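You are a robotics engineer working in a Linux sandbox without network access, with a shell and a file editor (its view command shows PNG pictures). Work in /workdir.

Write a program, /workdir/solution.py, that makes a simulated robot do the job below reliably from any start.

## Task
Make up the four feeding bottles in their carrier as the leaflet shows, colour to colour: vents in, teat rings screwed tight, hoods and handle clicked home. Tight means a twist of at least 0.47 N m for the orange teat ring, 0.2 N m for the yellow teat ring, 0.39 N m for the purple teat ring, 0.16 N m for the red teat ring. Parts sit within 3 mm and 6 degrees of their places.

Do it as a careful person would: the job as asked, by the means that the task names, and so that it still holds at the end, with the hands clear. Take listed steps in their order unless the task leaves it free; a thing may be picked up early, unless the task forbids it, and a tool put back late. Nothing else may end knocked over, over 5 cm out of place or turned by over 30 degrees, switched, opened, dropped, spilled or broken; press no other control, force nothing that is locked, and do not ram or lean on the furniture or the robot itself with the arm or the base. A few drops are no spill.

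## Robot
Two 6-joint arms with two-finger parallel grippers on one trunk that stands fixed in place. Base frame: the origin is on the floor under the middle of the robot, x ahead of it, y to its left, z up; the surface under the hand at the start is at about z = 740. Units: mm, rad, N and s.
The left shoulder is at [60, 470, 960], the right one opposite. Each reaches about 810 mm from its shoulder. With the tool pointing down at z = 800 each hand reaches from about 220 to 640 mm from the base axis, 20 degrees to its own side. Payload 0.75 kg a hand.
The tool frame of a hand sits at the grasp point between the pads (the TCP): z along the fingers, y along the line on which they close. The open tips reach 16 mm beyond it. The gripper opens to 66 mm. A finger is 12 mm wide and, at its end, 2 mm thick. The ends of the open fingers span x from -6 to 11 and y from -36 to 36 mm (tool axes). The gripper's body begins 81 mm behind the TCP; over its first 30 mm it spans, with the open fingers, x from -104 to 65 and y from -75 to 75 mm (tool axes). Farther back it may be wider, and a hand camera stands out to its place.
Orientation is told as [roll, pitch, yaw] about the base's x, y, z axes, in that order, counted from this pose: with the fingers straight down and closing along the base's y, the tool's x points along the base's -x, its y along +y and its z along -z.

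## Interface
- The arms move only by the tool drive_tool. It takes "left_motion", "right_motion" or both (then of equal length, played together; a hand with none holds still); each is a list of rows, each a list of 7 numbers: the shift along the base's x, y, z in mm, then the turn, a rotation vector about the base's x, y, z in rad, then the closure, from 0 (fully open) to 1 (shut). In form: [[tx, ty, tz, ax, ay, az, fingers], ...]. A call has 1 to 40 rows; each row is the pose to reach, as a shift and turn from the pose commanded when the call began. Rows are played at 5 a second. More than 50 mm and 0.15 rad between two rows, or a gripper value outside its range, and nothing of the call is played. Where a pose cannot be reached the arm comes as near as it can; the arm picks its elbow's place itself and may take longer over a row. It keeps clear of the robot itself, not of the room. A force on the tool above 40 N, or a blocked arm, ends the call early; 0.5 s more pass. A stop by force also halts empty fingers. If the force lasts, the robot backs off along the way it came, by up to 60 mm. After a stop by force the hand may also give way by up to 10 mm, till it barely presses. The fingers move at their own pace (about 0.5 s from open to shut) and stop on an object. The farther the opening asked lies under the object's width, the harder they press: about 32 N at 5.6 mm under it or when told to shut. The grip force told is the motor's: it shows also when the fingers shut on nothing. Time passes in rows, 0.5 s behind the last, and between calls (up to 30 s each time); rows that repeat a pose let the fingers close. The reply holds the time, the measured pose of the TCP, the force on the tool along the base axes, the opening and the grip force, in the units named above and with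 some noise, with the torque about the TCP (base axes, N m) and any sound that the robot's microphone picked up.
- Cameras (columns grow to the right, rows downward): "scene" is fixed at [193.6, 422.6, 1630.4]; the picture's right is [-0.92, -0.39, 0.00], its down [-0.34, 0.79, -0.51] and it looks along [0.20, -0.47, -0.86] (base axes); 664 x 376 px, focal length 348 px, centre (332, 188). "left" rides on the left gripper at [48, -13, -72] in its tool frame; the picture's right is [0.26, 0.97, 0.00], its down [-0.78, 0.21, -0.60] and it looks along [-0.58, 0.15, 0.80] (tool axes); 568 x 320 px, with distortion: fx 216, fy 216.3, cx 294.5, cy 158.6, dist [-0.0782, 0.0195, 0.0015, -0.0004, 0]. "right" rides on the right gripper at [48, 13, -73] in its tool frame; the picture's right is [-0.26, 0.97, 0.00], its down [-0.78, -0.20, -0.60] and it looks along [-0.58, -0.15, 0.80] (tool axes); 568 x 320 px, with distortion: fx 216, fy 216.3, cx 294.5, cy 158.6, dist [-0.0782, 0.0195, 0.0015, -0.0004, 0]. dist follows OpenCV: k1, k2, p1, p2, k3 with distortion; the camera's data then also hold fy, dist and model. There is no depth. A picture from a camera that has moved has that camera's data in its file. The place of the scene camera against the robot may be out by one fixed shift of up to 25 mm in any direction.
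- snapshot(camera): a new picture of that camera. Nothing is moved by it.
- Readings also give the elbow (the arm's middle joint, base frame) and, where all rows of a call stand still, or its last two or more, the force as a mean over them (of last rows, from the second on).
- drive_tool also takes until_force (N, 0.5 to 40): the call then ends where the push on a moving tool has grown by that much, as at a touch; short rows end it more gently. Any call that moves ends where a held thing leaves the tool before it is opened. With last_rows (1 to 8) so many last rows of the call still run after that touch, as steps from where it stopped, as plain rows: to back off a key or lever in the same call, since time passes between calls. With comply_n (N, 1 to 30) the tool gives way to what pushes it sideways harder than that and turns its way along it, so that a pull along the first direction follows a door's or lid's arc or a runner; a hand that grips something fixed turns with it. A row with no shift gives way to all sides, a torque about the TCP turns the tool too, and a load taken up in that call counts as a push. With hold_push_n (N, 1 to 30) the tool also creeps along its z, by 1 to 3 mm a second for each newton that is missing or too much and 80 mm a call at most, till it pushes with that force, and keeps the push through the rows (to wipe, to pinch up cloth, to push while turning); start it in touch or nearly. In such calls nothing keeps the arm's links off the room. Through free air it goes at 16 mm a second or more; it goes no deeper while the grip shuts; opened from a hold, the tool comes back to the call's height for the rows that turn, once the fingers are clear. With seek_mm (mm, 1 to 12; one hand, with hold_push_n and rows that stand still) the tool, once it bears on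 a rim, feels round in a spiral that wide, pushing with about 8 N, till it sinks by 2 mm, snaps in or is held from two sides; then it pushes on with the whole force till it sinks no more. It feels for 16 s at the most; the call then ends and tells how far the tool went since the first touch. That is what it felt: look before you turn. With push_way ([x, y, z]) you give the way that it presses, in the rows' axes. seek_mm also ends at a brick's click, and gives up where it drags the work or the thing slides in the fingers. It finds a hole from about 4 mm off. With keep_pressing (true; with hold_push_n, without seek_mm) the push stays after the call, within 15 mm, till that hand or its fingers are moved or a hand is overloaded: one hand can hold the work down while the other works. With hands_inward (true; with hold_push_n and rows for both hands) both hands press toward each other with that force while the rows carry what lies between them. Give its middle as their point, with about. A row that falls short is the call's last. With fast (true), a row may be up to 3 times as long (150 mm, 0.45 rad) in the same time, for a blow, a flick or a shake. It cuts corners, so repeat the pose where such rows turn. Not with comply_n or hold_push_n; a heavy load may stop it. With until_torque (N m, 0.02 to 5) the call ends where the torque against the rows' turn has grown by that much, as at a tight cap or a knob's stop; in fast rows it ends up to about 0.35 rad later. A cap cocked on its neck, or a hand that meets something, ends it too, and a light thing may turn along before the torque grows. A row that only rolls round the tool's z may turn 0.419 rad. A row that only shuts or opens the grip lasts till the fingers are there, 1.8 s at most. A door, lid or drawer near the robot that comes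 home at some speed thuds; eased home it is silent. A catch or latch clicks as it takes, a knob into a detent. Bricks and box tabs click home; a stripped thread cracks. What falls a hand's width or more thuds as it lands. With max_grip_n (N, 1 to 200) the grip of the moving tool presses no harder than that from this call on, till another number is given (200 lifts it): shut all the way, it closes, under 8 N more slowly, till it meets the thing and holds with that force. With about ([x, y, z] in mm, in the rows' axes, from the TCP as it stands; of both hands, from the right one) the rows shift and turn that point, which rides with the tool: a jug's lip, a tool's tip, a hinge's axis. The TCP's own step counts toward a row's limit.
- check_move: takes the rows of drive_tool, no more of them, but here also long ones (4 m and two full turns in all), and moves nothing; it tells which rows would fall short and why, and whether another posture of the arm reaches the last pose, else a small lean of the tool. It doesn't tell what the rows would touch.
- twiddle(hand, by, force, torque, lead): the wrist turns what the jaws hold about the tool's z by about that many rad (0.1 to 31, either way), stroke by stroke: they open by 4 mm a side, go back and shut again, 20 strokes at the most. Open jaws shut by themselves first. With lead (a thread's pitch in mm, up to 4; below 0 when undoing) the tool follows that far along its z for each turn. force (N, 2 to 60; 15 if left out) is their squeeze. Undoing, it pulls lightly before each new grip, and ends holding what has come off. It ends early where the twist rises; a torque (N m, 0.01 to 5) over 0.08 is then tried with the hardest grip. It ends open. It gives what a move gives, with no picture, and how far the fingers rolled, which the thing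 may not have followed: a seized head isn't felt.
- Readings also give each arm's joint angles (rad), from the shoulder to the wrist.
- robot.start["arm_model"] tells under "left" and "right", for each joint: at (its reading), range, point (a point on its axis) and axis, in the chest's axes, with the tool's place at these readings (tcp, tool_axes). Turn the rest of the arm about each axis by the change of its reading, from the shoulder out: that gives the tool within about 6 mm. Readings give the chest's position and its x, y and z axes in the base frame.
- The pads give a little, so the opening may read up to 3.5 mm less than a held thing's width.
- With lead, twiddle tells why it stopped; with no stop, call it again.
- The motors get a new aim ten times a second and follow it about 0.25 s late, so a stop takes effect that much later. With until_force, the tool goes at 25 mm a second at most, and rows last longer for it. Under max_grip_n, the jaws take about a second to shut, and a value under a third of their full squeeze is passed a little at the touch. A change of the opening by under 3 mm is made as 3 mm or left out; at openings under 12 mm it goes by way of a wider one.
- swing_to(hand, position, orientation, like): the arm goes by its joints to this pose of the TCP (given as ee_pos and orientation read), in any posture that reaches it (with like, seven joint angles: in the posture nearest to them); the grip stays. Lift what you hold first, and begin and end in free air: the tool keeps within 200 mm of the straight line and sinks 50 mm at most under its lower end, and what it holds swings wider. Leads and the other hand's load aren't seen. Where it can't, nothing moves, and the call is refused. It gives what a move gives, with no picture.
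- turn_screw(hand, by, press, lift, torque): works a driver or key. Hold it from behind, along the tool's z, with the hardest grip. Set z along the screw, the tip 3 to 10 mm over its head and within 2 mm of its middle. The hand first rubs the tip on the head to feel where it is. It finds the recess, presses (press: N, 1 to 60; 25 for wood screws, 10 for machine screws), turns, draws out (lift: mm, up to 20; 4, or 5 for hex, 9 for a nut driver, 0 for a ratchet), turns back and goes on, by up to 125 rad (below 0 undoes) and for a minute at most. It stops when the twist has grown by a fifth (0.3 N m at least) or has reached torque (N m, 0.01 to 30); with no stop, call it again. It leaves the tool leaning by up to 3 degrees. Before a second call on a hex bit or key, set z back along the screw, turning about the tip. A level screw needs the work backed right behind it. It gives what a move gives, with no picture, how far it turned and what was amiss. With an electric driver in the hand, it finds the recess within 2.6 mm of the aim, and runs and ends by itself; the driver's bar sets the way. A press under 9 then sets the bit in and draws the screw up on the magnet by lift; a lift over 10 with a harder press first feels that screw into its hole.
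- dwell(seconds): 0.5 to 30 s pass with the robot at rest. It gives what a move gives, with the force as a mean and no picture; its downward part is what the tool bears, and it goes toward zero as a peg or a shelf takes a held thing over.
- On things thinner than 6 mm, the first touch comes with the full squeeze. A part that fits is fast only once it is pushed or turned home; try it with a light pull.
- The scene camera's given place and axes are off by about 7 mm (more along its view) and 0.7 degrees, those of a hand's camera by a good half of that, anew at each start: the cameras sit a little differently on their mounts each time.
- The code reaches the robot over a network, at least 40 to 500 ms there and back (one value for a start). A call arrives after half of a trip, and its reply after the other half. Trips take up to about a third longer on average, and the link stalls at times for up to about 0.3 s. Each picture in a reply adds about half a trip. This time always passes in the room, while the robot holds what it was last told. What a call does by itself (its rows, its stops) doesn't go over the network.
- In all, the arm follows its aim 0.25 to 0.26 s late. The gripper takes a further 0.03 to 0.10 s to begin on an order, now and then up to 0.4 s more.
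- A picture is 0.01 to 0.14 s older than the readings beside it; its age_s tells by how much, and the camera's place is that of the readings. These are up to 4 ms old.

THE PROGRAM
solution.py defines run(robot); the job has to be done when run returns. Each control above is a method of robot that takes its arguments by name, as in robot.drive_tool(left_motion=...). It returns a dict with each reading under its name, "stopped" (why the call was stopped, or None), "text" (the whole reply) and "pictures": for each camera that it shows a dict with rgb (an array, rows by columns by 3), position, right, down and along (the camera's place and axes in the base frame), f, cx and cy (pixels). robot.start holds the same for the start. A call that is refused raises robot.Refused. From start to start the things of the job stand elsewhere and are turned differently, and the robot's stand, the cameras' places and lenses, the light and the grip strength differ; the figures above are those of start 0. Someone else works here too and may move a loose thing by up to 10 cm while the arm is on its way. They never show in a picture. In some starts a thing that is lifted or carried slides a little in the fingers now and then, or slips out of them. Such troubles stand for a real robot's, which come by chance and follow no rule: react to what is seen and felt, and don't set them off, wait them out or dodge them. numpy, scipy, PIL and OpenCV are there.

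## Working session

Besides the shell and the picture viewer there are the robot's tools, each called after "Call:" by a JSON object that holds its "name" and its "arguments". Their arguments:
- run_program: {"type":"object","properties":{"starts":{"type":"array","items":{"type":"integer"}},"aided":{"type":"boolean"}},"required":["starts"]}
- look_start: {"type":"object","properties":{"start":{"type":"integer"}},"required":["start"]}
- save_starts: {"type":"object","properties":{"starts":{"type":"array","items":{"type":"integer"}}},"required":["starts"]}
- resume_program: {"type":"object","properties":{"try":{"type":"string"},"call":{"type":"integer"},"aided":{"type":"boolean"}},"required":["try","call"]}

Start 0 reads:
time_s: 0.0
left_ee_pos: [335.3, 112.7, 1025.3]
left_orientation: [0.019, 0.014, -0.002]
left_ft_force: [0.5, 0.0, 0.2]
left_torque: [-0.02, -0.04, 0.0]
left_opening: 66.0
left_grip_force: 0.0
left_joint angles: [0.915, 0.339, 0.0, 1.225, 0.0, 1.6, 0.911]
left_elbow: [154.9, 346.0, 1223.0]
right_ee_pos: [352.0, -224.8, 1067.3]
right_orientation: [-0.012, 0.016, 0.003]
right_ft_force: [0.0, 0.2, 0.0]
right_torque: [0.05, -0.01, 0.0]
right_opening: 66.0
right_grip_force: 0.1
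right_joint angles: [0.698, 0.087, 0.0, 1.44, 0.002, 1.637, 0.693]
right_elbow: [126.1, -414.9, 1253.9]
chest position: [-0.2, -0.1, 960.0]
chest axes: [[1.0, 0.0004, 0.0], [-0.0004, 1.0, 0.0], [0.0, 0.0, 1.0]]
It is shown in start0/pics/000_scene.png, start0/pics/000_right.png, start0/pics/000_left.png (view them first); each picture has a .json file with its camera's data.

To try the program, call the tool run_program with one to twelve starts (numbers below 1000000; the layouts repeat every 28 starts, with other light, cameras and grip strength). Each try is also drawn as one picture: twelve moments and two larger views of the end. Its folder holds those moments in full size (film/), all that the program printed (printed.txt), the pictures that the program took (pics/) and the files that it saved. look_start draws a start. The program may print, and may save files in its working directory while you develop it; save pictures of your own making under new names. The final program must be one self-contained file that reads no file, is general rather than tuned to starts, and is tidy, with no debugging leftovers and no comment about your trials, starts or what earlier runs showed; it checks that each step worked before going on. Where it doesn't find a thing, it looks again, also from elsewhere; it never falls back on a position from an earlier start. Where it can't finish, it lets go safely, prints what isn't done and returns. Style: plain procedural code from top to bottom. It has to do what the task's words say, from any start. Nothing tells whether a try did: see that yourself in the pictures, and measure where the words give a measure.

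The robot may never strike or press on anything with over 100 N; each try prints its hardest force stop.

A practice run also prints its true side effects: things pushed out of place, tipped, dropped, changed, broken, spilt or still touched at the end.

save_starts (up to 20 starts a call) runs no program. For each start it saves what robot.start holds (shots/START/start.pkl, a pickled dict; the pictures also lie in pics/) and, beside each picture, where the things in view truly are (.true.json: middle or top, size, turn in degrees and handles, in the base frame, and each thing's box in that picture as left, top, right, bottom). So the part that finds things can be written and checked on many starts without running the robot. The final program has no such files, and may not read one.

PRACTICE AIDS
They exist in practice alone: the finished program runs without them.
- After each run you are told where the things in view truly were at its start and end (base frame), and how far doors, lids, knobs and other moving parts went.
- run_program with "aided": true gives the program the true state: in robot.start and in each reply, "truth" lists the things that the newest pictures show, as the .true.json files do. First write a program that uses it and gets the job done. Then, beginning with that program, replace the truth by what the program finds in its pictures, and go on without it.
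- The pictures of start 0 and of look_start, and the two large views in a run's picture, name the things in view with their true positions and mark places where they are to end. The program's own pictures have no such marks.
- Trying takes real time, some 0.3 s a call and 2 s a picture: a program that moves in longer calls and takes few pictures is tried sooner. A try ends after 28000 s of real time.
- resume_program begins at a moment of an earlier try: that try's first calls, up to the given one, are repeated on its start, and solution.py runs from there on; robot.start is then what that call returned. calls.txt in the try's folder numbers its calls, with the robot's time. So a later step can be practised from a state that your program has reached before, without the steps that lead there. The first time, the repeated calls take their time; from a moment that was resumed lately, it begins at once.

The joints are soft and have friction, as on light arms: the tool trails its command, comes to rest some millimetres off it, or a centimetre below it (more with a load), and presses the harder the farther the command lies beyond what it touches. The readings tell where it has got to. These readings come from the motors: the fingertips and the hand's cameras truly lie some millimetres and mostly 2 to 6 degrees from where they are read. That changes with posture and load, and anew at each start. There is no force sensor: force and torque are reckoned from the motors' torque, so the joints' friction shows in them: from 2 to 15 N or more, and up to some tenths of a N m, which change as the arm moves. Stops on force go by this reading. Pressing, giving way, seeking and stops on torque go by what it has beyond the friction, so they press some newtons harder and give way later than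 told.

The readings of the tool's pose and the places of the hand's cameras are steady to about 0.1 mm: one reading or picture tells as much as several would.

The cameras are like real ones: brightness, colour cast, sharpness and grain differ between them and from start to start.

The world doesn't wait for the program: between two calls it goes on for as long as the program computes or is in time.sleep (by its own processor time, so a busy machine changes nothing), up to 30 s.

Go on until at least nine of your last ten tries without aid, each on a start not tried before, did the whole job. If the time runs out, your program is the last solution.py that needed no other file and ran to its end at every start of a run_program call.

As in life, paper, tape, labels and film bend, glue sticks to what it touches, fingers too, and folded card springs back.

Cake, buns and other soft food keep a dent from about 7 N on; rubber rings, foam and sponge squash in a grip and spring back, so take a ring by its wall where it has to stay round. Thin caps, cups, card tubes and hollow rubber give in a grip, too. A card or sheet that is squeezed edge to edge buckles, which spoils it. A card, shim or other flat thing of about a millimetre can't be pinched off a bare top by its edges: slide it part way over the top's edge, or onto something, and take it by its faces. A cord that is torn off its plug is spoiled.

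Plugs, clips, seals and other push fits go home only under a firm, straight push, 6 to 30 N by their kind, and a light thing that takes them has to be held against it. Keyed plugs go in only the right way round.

```bash
cd /workdir; ls -laR . | head -60; nproc; free -g; python3 -c "import cv2, scipy, numpy; print(cv2.__version__, scipy.__version__, numpy.__version__)"
```

```text
.:
total 16
drwxr-xr-x  4 agent agent 4096 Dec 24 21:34 .
drwxr-xr-x 22 root  root  4096 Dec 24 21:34 ..
drwxr-xr-x  2 agent agent 4096 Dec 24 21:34 pics
drwxr-xr-x  3 agent agent 4096 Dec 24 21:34 start0

./pics:
total 8
drwxr-xr-x 2 agent agent 4096 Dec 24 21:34 .
drwxr-xr-x 4 agent agent 4096 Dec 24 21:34 ..

./start0:
total 12
drwxr-xr-x 3 agent agent 4096 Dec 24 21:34 .
drwxr-xr-x 4 agent agent 4096 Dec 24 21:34 ..
drwxr-xr-x 2 agent agent 4096 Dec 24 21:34 pics

./start0/pics:
total 936
drwxr-xr-x 2 agent agent   4096 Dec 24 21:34 .
drwxr-xr-x 3 agent agent   4096 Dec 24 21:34 ..
-rw-r--r-- 1 agent agent    272 Jan  1  1970 000_left.json
-rw-r--r-- 1 agent agent 260197 Jan  1  1970 000_left.png
-rw-r--r-- 1 agent agent    278 Jan  1  1970 000_right.json
-rw-r--r-- 1 agent agent 258367 Jan  1  1970 000_right.png
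-rw-r--r-- 1 agent agent    196 Jan  1  1970 000_scene.json
-rw-r--r-- 1 agent agent 413538 Jan  1  1970 000_scene.png
2
               total        used        free      shared  buff/cache   available
Mem:               3           0           3           0           0           3
Swap:              0           0           0
4.12.0 1.16.1 2.3.5
```

View /workdir/start0/pics/000_scene.png

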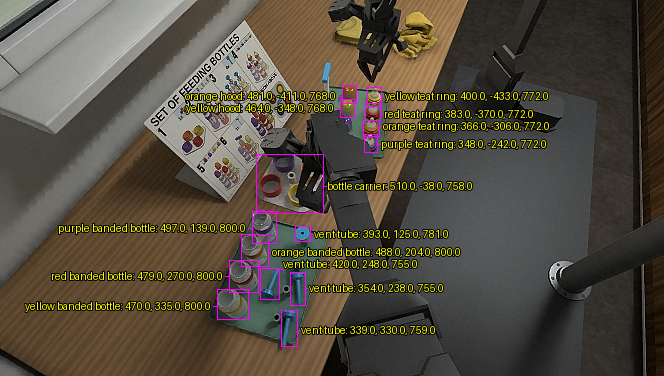

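View /workdir/start0/pics/000_right.png

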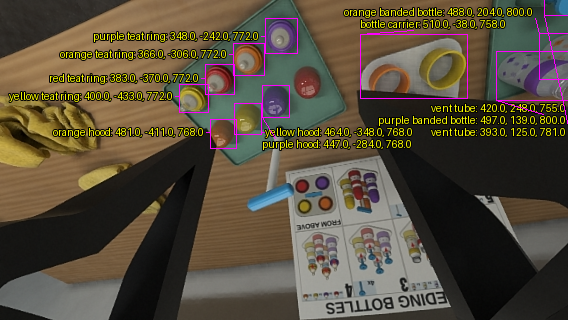

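View /workdir/start0/pics/000_left.png

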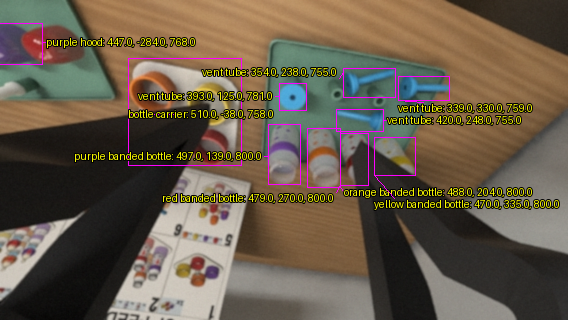

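Call:
{"name": "save_starts", "arguments": {"starts": [0,1,2,3,4,5,6,7,8,9,10,11,12,13]}}

```text
shots/0: start.pkl, pics/000_scene.true.json, pics/000_right.true.json, pics/000_left.true.json
shots/1: start.pkl, pics/000_scene.true.json, pics/000_right.true.json, pics/000_left.true.json
shots/2: start.pkl, pics/000_scene.true.json, pics/000_right.true.json, pics/000_left.true.json
shots/3: start.pkl, pics/000_scene.true.json, pics/000_right.true.json, pics/000_left.true.json
shots/4: start.pkl, pics/000_scene.true.json, pics/000_right.true.json, pics/000_left.true.json
shots/5: start.pkl, pics/000_scene.true.json, pics/000_right.true.json, pics/000_left.true.json
shots/6: start.pkl, pics/000_scene.true.json, pics/000_right.true.json, pics/000_left.true.json
shots/7: start.pkl, pics/000_scene.true.json, pics/000_right.true.json, pics/000_left.true.json
shots/8: start.pkl, pics/000_scene.true.json, pics/000_right.true.json, pics/000_left.true.json
shots/9: start.pkl, pics/000_scene.true.json, pics/000_right.true.json, pics/000_left.true.json
shots/10: start.pkl, pics/000_scene.true.json, pics/000_right.true.json, pics/000_left.true.json
shots/11: start.pkl, pics/000_scene.true.json, pics/000_right.true.json, pics/000_left.true.json
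shots/12: start.pkl, pics/000_scene.true.json, pics/000_right.true.json, pics/000_left.true.json
shots/13: start.pkl, pics/000_scene.true.json, pics/000_right.true.json, pics/000_left.true.json
```

```bash
cd /workdir; cat start0/pics/*.json; echo; ls -R shots | head -40
```

```text
{"position": [287.5, 98.5, 1097.9], "right": [-0.255, 0.9667, 0.0222], "down": [0.7846, 0.1934, 0.589], "along": [0.5651, 0.1677, -0.8078], "f": 216.0, "cx": 294.5, "cy": 158.6, "fy": 216.3, "dist": [-0.0782, 0.0195, 0.0015, -0.0004, 0], "model": "radial", "age_s": 0.014}{"position": [304.3, -211.3, 1140.2], "right": [0.2497, 0.9682, -0.0158], "down": [0.7871, -0.1935, 0.5856], "along": [0.5639, -0.1587, -0.8104], "f": 216.0, "cx": 294.5, "cy": 158.6, "fy": 216.3, "dist": [-0.0782, 0.0195, 0.0015, -0.0004, 0], "model": "radial", "age_s": 0.046}{"position": [193.6, 422.6, 1630.4], "right": [-0.9204, -0.391, 0.0], "down": [-0.3373, 0.7939, -0.5059], "along": [0.1978, -0.4656, -0.8626], "f": 348.0, "cx": 332.0, "cy": 188.0, "age_s": 0.031}
shots:
0
1
10
11
12
13
2
3
4
5
6
7
8
9

shots/0:
pics
start.pkl

shots/0/pics:
000_left.json
000_left.png
000_left.true.json
000_right.json
000_right.png
000_right.true.json
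000_scene.json
000_scene.png
000_scene.true.json

shots/1:
pics
start.pkl

shots/1/pics:
000_left.json
000_left.png
000_left.true.json
000_right.json
```

```bash
cd /workdir; cat shots/0/pics/000_scene.true.json; echo; python3 -c "
import pickle
d=pickle.load(open('shots/0/start.pkl','rb'))
for k,v in d.items():
    if k=='pictures':
        for c,p in v.items(): print(c,{a:(b.shape if hasattr(b,'shape') and b.ndim==3 else b) for a,b in p.items()})
    else: print(k,v)
"
```

```text
{"time_s": 0.0, "things": [{"name": "bottle carrier", "centre": [510.0, -38.0, 758.0], "size": [176.0, 176.0, 36.0], "yaw": 93.0, "tilt": 0, "foot_top_z": [740.0, 776.0], "box": [256, 154, 323, 213]}, {"name": "orange banded bottle", "centre": [488.0, 204.0, 800.0], "size": [52.0, 50.0, 112.0], "yaw": -82.0, "tilt": 0, "foot_top_z": [744.0, 856.0], "box": [241, 234, 268, 266]}, {"name": "vent tube", "centre": [339.0, 330.0, 759.0], "size": [36.0, 36.0, 74.0], "yaw": 15.0, "tilt": 86, "foot_top_z": [739.0, 780.0], "box": [281, 310, 297, 346]}, {"name": "yellow banded bottle", "centre": [470.0, 335.0, 800.0], "size": [52.0, 50.0, 112.0], "yaw": -82.0, "tilt": 0, "foot_top_z": [744.0, 856.0], "box": [217, 289, 248, 319]}, {"name": "vent tube", "centre": [420.0, 248.0, 755.0], "size": [36.0, 36.0, 74.0], "yaw": -165.0, "tilt": 79, "foot_top_z": [725.0, 786.0], "box": [260, 268, 279, 299]}, {"name": "purple banded bottle", "centre": [497.0, 139.0, 800.0], "size": [52.0, 50.0, 112.0], "yaw": -82.0, "tilt": 0, "foot_top_z": [744.0, 856.0], "box": [252, 211, 276, 243]}, {"name": "vent tube", "centre": [354.0, 238.0, 755.0], "size": [36.0, 36.0, 74.0], "yaw": 27.0, "tilt": 80, "foot_top_z": [728.0, 782.0], "box": [290, 272, 305, 305]}, {"name": "red banded bottle", "centre": [479.0, 270.0, 800.0], "size":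 [52.0, 50.0, 112.0], "yaw": -82.0, "tilt": 0, "foot_top_z": [744.0, 856.0], "box": [229, 260, 258, 292]}, {"name": "vent tube", "centre": [393.0, 125.0, 781.0], "size": [36.0, 36.0, 74.0], "yaw": 98.0, "tilt": 0, "foot_top_z": [744.0, 818.0], "box": [295, 226, 310, 241]}, {"name": "orange teat ring", "centre": [366.0, -306.0, 772.0], "size": [49.0, 48.0, 57.0], "yaw": 105.0, "tilt": 0, "foot_top_z": [744.0, 801.0], "box": [363, 120, 379, 136]}, {"name": "orange hood", "centre": [481.0, -411.0, 768.0], "size": [49.0, 48.0, 48.0], "yaw": 105.0, "tilt": 0, "foot_top_z": [744.0, 792.0], "box": [342, 85, 356, 103]}, {"name": "yellow teat ring", "centre": [400.0, -433.0, 772.0], "size": [49.0, 48.0, 57.0], "yaw": 105.0, "tilt": 0, "foot_top_z": [744.0, 801.0], "box": [367, 87, 381, 106]}, {"name": "yellow hood", "centre": [464.0, -348.0, 768.0], "size": [49.0, 48.0, 48.0], "yaw": 105.0, "tilt": 0, "foot_top_z": [744.0, 792.0], "box": [340, 99, 354, 117]}, {"name": "purple teat ring", "centre": [348.0, -242.0, 772.0], "size": [49.0, 48.0, 57.0], "yaw": 105.0, "tilt": 0, "foot_top_z": [744.0, 801.0], "box": [364, 134, 377, 152]}, {"name": "purple hood", "centre": [447.0, -284.0, 768.0], "size": [49.0, 48.0, 48.0], "yaw": 105.0, "tilt": 0, "foot_top_z": [744.0, 792.0]}, {"name": "red teat ring", "centre": [383.0, -370.0, 772.0], "size": [49.0, 48.0, 57.0], "yaw": 105.0, "tilt": 0, "foot_top_z": [744.0, 801.0], "box": [365, 103, 380, 120]}]}
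stopped None
text time_s: 0.0
left_ee_pos: [335.3, 112.7, 1025.3]
left_orientation: [0.019, 0.014, -0.002]
left_ft_force: [0.5, 0.0, 0.2]
left_torque: [-0.02, -0.04, 0.0]
left_opening: 66.0
left_grip_force: 0.0
left_joint angles: [0.915, 0.339, 0.0, 1.225, 0.0, 1.6, 0.911]
left_elbow: [154.9, 346.0, 1223.0]
right_ee_pos: [352.0, -224.8, 1067.3]
right_orientation: [-0.012, 0.016, 0.003]
right_ft_force: [0.0, 0.2, 0.0]
right_torque: [0.05, -0.01, 0.0]
right_opening: 66.0
right_grip_force: 0.1
right_joint angles: [0.698, 0.087, 0.0, 1.44, 0.002, 1.637, 0.693]
right_elbow: [126.1, -414.9, 1253.9]
chest position: [-0.2, -0.1, 960.0]
chest axes: [[1.0, 0.0004, 0.0], [-0.0004, 1.0, 0.0], [0.0, 0.0, 1.0]]
time_s 0.0
left_ee_pos [335.3, 112.7, 1025.3]
left_orientation [0.019, 0.014, -0.002]
left_ft_force [0.5, 0.0, 0.2]
left_torque [-0.02, -0.04, 0.0]
left_opening 66.0
left_grip_force 0.0
left_joint angles [0.915, 0.339, 0.0, 1.225, 0.0, 1.6, 0.911]
left_elbow [154.9, 346.0, 1223.0]
right_ee_pos [352.0, -224.8, 1067.3]
right_orientation [-0.012, 0.016, 0.003]
right_ft_force [0.0, 0.2, 0.0]
right_torque [0.05, -0.01, 0.0]
right_opening 66.0
right_grip_force 0.1
right_joint angles [0.698, 0.087, 0.0, 1.44, 0.002, 1.637, 0.693]
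right_elbow [126.1, -414.9, 1253.9]
chest position [-0.2, -0.1, 960.0]
chest axes [[1.0, 0.0004, 0.0], [-0.0004, 1.0, 0.0], [0.0, 0.0, 1.0]]
scene {'position': array([ 193.6,  422.6, 1630.4]), 'right': array([-0.9204, -0.391 ,  0.    ]), 'down': array([-0.3373,  0.7939, -0.5059]), 'along': array([ 0.1978, -0.4656, -0.8626]), 'f': 348.0, 'cx': 332.0, 'cy': 188.0, 'age_s': 0.031, 'rgb': (376, 664, 3)}
right {'position': array([ 304.3, -211.3, 1140.2]), 'right': array([ 0.2497,  0.9682, -0.0158]), 'down': array([ 0.7871, -0.1935,  0.5856]), 'along': array([ 0.5639, -0.1587, -0.8104]), 'f': 216.0, 'cx': 294.5, 'cy': 158.6, 'fy': 216.3, 'dist': array([-0.0782,  0.0195,  0.0015, -0.0004,  0.    ]), 'model': 'radial', 'age_s': 0.046, 'rgb': (320, 568, 3)}
left {'position': array([ 287.5,   98.5, 1097.9]), 'right': array([-0.255 ,  0.9667,  0.0222]), 'down': array([0.7846, 0.1934, 0.589 ]), 'along': array([ 0.5651,  0.1677, -0.8078]), 'f': 216.0, 'cx': 294.5, 'cy': 158.6, 'fy': 216.3, 'dist': array([-0.0782,  0.0195,  0.0015, -0.0004,  0.    ]), 'model': 'radial', 'age_s': 0.014, 'rgb': (320, 568, 3)}
arm_model {'left': {'at': [0.91525, 0.33894, 0.0, 1.22592, 0.00017, 1.60029, 0.91141], 'range': [[-3.05433, 3.05433], [-1.81514, 1.22173], [0.0, 0.0], [0.03491, 3.10669], [-3.05433, 3.05433], [-1.8326, 2.19911], [-3.05433, 3.05433]], 'point': [[60.0, 470.0, -48.1], [60.0, 470.0, 0.0], [60.0, 470.0, 0.0], [155.1, 346.4, 263.1], [277.0, 187.9, 264.3], [337.9, 108.6, 264.9], [336.4, 110.6, 160.2]], 'axis': [[0.0, 0.0, -1.0], [0.7927, 0.6096, 0.0], [0.0, 0.0, 0.0], [0.7927, 0.6096, 0.0], [-0.6096, 0.7927, -0.0059], [0.7927, 0.6096, -0.0002], [0.0146, -0.0186, 0.9997]], 'slides': [False, False, False, False, False, False, False], 'tcp': [335.1, 112.3, 65.2], 'tool_axes': [[-0.9999, 0.0028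, 0.0139], [0.003, 0.9998, 0.0186], [-0.0138, 0.0186, -0.9997]]}, 'right': {'at': [0.69778, 0.08727, 0.0, 1.43902, 0.00157, 1.63625, 0.69307], 'range': [[-3.05433, 3.05433], [-1.81514, 1.22173], [0.0, 0.0], [0.03491, 3.10669], [-3.05433, 3.05433], [-1.8326, 2.19911], [-3.05433, 3.05433]], 'point': [[60.0, -470.0, -48.0], [60.0, -470.0, 0.0], [60.0, -470.0, 0.0], [125.5, -415.1, 293.7], [278.6, -286.7, 302.6], [355.1, -222.5, 307.0], [353.3, -223.8, 202.3]], 'axis': [[0.0, 0.0, 1.0], [-0.6426, 0.7662, 0.0], [0.0, 0.0, 0.0], [-0.6426, 0.7662, 0.0], [0.7655, 0.6419, 0.0445], [-0.6426, 0.7662, 0.0015], [-0.017, -0.0123, -0.9998]], 'slides': [False, False, False, False, False, False, False], 'tcp': [351.8, -225.0, 107.3], 'tool_axes': [[-0.9999, -0.0039, 0.0163], [-0.0041, 0.9999, -0.0122], [-0.0162, -0.0123, -0.9998]]}}
```

Call:
{"name": "save_starts", "arguments": {"starts": [14,15,16,17,18,19,20,21,22,23,24,25,26,27]}}

```text
shots/14: start.pkl, pics/000_scene.true.json, pics/000_right.true.json, pics/000_left.true.json
shots/15: start.pkl, pics/000_scene.true.json, pics/000_right.true.json, pics/000_left.true.json
shots/16: start.pkl, pics/000_scene.true.json, pics/000_right.true.json, pics/000_left.true.json
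shots/17: start.pkl, pics/000_scene.true.json, pics/000_right.true.json, pics/000_left.true.json
shots/18: start.pkl, pics/000_scene.true.json, pics/000_right.true.json, pics/000_left.true.json
shots/19: start.pkl, pics/000_scene.true.json, pics/000_right.true.json, pics/000_left.true.json
shots/20: start.pkl, pics/000_scene.true.json, pics/000_right.true.json, pics/000_left.true.json
shots/21: start.pkl, pics/000_scene.true.json, pics/000_right.true.json, pics/000_left.true.json
shots/22: start.pkl, pics/000_scene.true.json, pics/000_right.true.json, pics/000_left.true.json
shots/23: start.pkl, pics/000_scene.true.json, pics/000_right.true.json, pics/000_left.true.json
shots/24: start.pkl, pics/000_scene.true.json, pics/000_right.true.json, pics/000_left.true.json
shots/25: start.pkl, pics/000_scene.true.json, pics/000_right.true.json, pics/000_left.true.json
shots/26: start.pkl, pics/000_scene.true.json, pics/000_right.true.json, pics/000_left.true.json
shots/27: start.pkl, pics/000_scene.true.json, pics/000_right.true.json, pics/000_left.true.json
```

```bash
cd /workdir; mkdir -p dev v; cat > dev/mont.py <<'E'
import cv2, numpy as np, sys
def mont(files,out,cols=2,scale=1.0,labels=None):
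    ims=[]
    for i,f in enumerate(files):
        im=cv2.imread(f) if isinstance(f,str) else f
        if scale!=1: im=cv2.resize(im,None,fx=scale,fy=scale,interpolation=cv2.INTER_CUBIC)
        im=im.copy()
        t=labels[i] if labels else (f[-28:] if isinstance(f,str) else str(i))
        cv2.putText(im,t,(3,14),0,0.45,(0,0,0),3);cv2.putText(im,t,(3,14),0,0.45,(0,255,255),1)
        ims.append(im)
    h=max(i.shape[0] for i in ims);w=max(i.shape[1] for i in ims)
    rows=(len(ims)+cols-1)//cols
    o=np.zeros((rows*h,cols*w,3),np.uint8)
    for k,im in enumerate(ims):
        r,c=divmod(k,cols);o[r*h:r*h+im.shape[0],c*w:c*w+im.shape[1]]=im
    cv2.imwrite(out,o)
if __name__=='__main__':
    mont(sys.argv[4:],sys.argv[1],int(sys.argv[2]),float(sys.argv[3]))
E
python3 dev/mont.py v/a.png 3 1 $(for i in 0 1 2 3 4 5 6 7 8 9 10 11; do echo shots/$i/pics/000_scene.png; done)
python3 - <<'E'
import json,glob
for s in range(28):
    seen={}
    for c in ['scene','left','right']:
        for t in json.load(open(f'/workdir/shots/{s}/pics/000_{c}.true.json'))['things']:
            seen[(t['name'],tuple(t['centre']))]=t
    if s<4:
        print(s)
        for k,t in sorted(seen.items()): print('  ',k,t['size'],t['yaw'],t['tilt'],t['foot_top_z'],{a:b for a,b in t.items() if a not in('name','centre','size','yaw','tilt','foot_top_z','box')})
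E
```

```text
0
   ('bottle carrier', (510.0, -38.0, 758.0)) [176.0, 176.0, 36.0] 93.0 0 [740.0, 776.0] {}
   ('orange banded bottle', (488.0, 204.0, 800.0)) [52.0, 50.0, 112.0] -82.0 0 [744.0, 856.0] {}
   ('orange hood', (481.0, -411.0, 768.0)) [49.0, 48.0, 48.0] 105.0 0 [744.0, 792.0] {}
   ('orange teat ring', (366.0, -306.0, 772.0)) [49.0, 48.0, 57.0] 105.0 0 [744.0, 801.0] {}
   ('purple banded bottle', (497.0, 139.0, 800.0)) [52.0, 50.0, 112.0] -82.0 0 [744.0, 856.0] {}
   ('purple hood', (447.0, -284.0, 768.0)) [49.0, 48.0, 48.0] 105.0 0 [744.0, 792.0] {}
   ('purple teat ring', (348.0, -242.0, 772.0)) [49.0, 48.0, 57.0] 105.0 0 [744.0, 801.0] {}
   ('red banded bottle', (479.0, 270.0, 800.0)) [52.0, 50.0, 112.0] -82.0 0 [744.0, 856.0] {}
   ('red teat ring', (383.0, -370.0, 772.0)) [49.0, 48.0, 57.0] 105.0 0 [744.0, 801.0] {}
   ('vent tube', (339.0, 330.0, 759.0)) [36.0, 36.0, 74.0] 15.0 86 [739.0, 780.0] {}
   ('vent tube', (354.0, 238.0, 755.0)) [36.0, 36.0, 74.0] 27.0 80 [728.0, 782.0] {}
   ('vent tube', (393.0, 125.0, 781.0)) [36.0, 36.0, 74.0] 98.0 0 [744.0, 818.0] {}
   ('vent tube', (420.0, 248.0, 755.0)) [36.0, 36.0, 74.0] -165.0 79 [725.0, 786.0] {}
   ('yellow banded bottle', (470.0, 335.0, 800.0)) [52.0, 50.0, 112.0] -82.0 0 [744.0, 856.0] {}
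   ('yellow hood', (464.0, -348.0, 768.0)) [49.0, 48.0, 48.0] 105.0 0 [744.0, 792.0] {}
   ('yellow teat ring', (400.0, -433.0, 772.0)) [49.0, 48.0, 57.0] 105.0 0 [744.0, 801.0] {}
1
   ('bottle carrier', (499.0, -36.0, 758.0)) [176.0, 176.0, 36.0] -90.0 0 [740.0, 776.0] {}
   ('orange banded bottle', (480.0, 202.0, 800.0)) [52.0, 50.0, 112.0] -90.0 0 [744.0, 856.0] {}
   ('orange hood', (469.0, -417.0, 768.0)) [49.0, 48.0, 48.0] 108.0 0 [744.0, 792.0] {}
   ('orange teat ring', (349.0, -317.0, 772.0)) [49.0, 48.0, 57.0] 108.0 0 [744.0, 801.0] {}
   ('purple banded bottle', (480.0, 136.0, 800.0)) [52.0, 50.0, 112.0] -90.0 0 [744.0, 856.0] {}
   ('purple hood', (429.0, -291.0, 768.0)) [49.0, 48.0, 48.0] 108.0 0 [744.0, 792.0] {}
   ('purple teat ring', (329.0, -254.0, 772.0)) [49.0, 48.0, 57.0] 108.0 0 [744.0, 801.0] {}
   ('red banded bottle', (409.0, 204.0, 800.0)) [52.0, 50.0, 112.0] 9.0 0 [744.0, 856.0] {}
   ('red teat ring', (369.0, -379.0, 772.0)) [49.0, 48.0, 57.0] 108.0 0 [744.0, 801.0] {}
   ('vent tube', (300.0, 253.0, 753.0)) [36.0, 36.0, 74.0] 91.0 76 [724.0, 782.0] {}
   ('vent tube', (307.0, 185.0, 754.0)) [36.0, 36.0, 74.0] 68.0 77 [721.0, 787.0] {}
   ('vent tube', (375.0, 136.0, 781.0)) [36.0, 36.0, 74.0] 90.0 0 [744.0, 818.0] {}
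   ('vent tube', (427.0, 358.0, 756.0)) [36.0, 36.0, 74.0] -1.0 87 [729.0, 783.0] {}
   ('yellow banded bottle', (465.0, 311.0, 800.0)) [52.0, 50.0, 112.0] 6.0 0 [744.0, 856.0] {}
   ('yellow hood', (449.0, -354.0, 768.0)) [49.0, 48.0, 48.0] 108.0 0 [744.0, 792.0] {}
   ('yellow teat ring', (389.0, -442.0, 772.0)) [49.0, 48.0, 57.0] 108.0 0 [744.0, 801.0] {}
2
   ('bottle carrier', (344.0, 133.0, 758.0)) [176.0, 176.0, 36.0] -98.0 0 [740.0, 776.0] {}
   ('orange banded bottle', (419.0, 355.0, 800.0)) [52.0, 50.0, 112.0] -91.0 0 [744.0, 856.0] {}
   ('orange hood', (373.0, -239.0, 768.0)) [49.0, 48.0, 48.0] 86.0 0 [744.0, 792.0] {}
   ('orange teat ring', (299.0, -101.0, 772.0)) [49.0, 48.0, 57.0] 86.0 0 [744.0, 801.0] {}
   ('purple banded bottle', (418.0, 289.0, 800.0)) [52.0, 50.0, 112.0] -91.0 0 [744.0, 856.0] {}
   ('purple hood', (383.0, -108.0, 768.0)) [49.0, 48.0, 48.0] 86.0 0 [744.0, 792.0] {}
   ('purple teat ring', (304.0, -35.0, 772.0)) [49.0, 48.0, 57.0] 86.0 0 [744.0, 801.0] {}
   ('red banded bottle', (419.0, 421.0, 800.0)) [52.0, 50.0, 112.0] -91.0 0 [744.0, 856.0] {}
   ('red teat ring', (294.0, -167.0, 772.0)) [49.0, 48.0, 57.0] 86.0 0 [744.0, 801.0] {}
   ('vent tube', (294.0, 482.0, 755.0)) [36.0, 36.0, 74.0] 158.0 80 [728.0, 782.0] {}
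   ('vent tube', (313.0, 291.0, 781.0)) [36.0, 36.0, 74.0] 89.0 0 [744.0, 818.0] {}
   ('vent tube', (336.0, 360.0, 755.0)) [36.0, 36.0, 74.0] -31.0 79 [725.0, 786.0] {}
   ('vent tube', (353.0, 503.0, 759.0)) [36.0, 36.0, 74.0] 17.0 86 [738.0, 780.0] {}
   ('yellow banded bottle', (420.0, 487.0, 800.0)) [52.0, 50.0, 112.0] -91.0 0 [744.0, 856.0] {}
   ('yellow hood', (378.0, -173.0, 768.0)) [49.0, 48.0, 48.0] 86.0 0 [744.0, 792.0] {}
   ('yellow teat ring', (289.0, -233.0, 772.0)) [49.0, 48.0, 57.0] 86.0 0 [744.0, 801.0] {}
3
   ('bottle carrier', (412.0, 12.0, 758.0)) [176.0, 176.0, 36.0] 173.0 0 [740.0, 776.0] {}
   ('orange banded bottle', (482.0, 253.0, 800.0)) [52.0, 50.0, 112.0] -91.0 0 [744.0, 856.0] {}
   ('orange hood', (465.0, -381.0, 768.0)) [49.0, 48.0, 48.0] 83.0 0 [744.0, 792.0] {}
   ('orange teat ring', (397.0, -240.0, 772.0)) [49.0, 48.0, 57.0] 83.0 0 [744.0, 801.0] {}
   ('purple banded bottle', (480.0, 187.0, 800.0)) [52.0, 50.0, 112.0] -91.0 0 [744.0, 856.0] {}
   ('purple hood', (481.0, -250.0, 768.0)) [49.0, 48.0, 48.0] 83.0 0 [744.0, 792.0] {}
   ('purple teat ring', (405.0, -174.0, 772.0)) [49.0, 48.0, 57.0] 83.0 0 [744.0, 801.0] {}
   ('red banded bottle', (483.0, 319.0, 800.0)) [52.0, 50.0, 112.0] -91.0 0 [744.0, 856.0] {}
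   ('red teat ring', (389.0, -305.0, 772.0)) [49.0, 48.0, 57.0] 83.0 0 [744.0, 801.0] {}
   ('vent tube', (375.0, 190.0, 781.0)) [36.0, 36.0, 74.0] 89.0 0 [744.0, 818.0] {}
   ('vent tube', (378.0, 322.0, 781.0)) [36.0, 36.0, 74.0] 89.0 0 [744.0, 818.0] {}
   ('vent tube', (379.0, 283.0, 755.0)) [36.0, 36.0, 74.0] -81.0 79 [726.0, 785.0] {}
   ('vent tube', (386.0, 426.0, 757.0)) [36.0, 36.0, 74.0] -169.0 89 [738.0, 776.0] {}
   ('yellow banded bottle', (484.0, 385.0, 800.0)) [52.0, 50.0, 112.0] -91.0 0 [744.0, 856.0] {}
   ('yellow hood', (473.0, -316.0, 768.0)) [49.0, 48.0, 48.0] 83.0 0 [744.0, 792.0] {}
   ('yellow teat ring', (381.0, -371.0, 772.0)) [49.0, 48.0, 57.0] 83.0 0 [744.0, 801.0] {}
```

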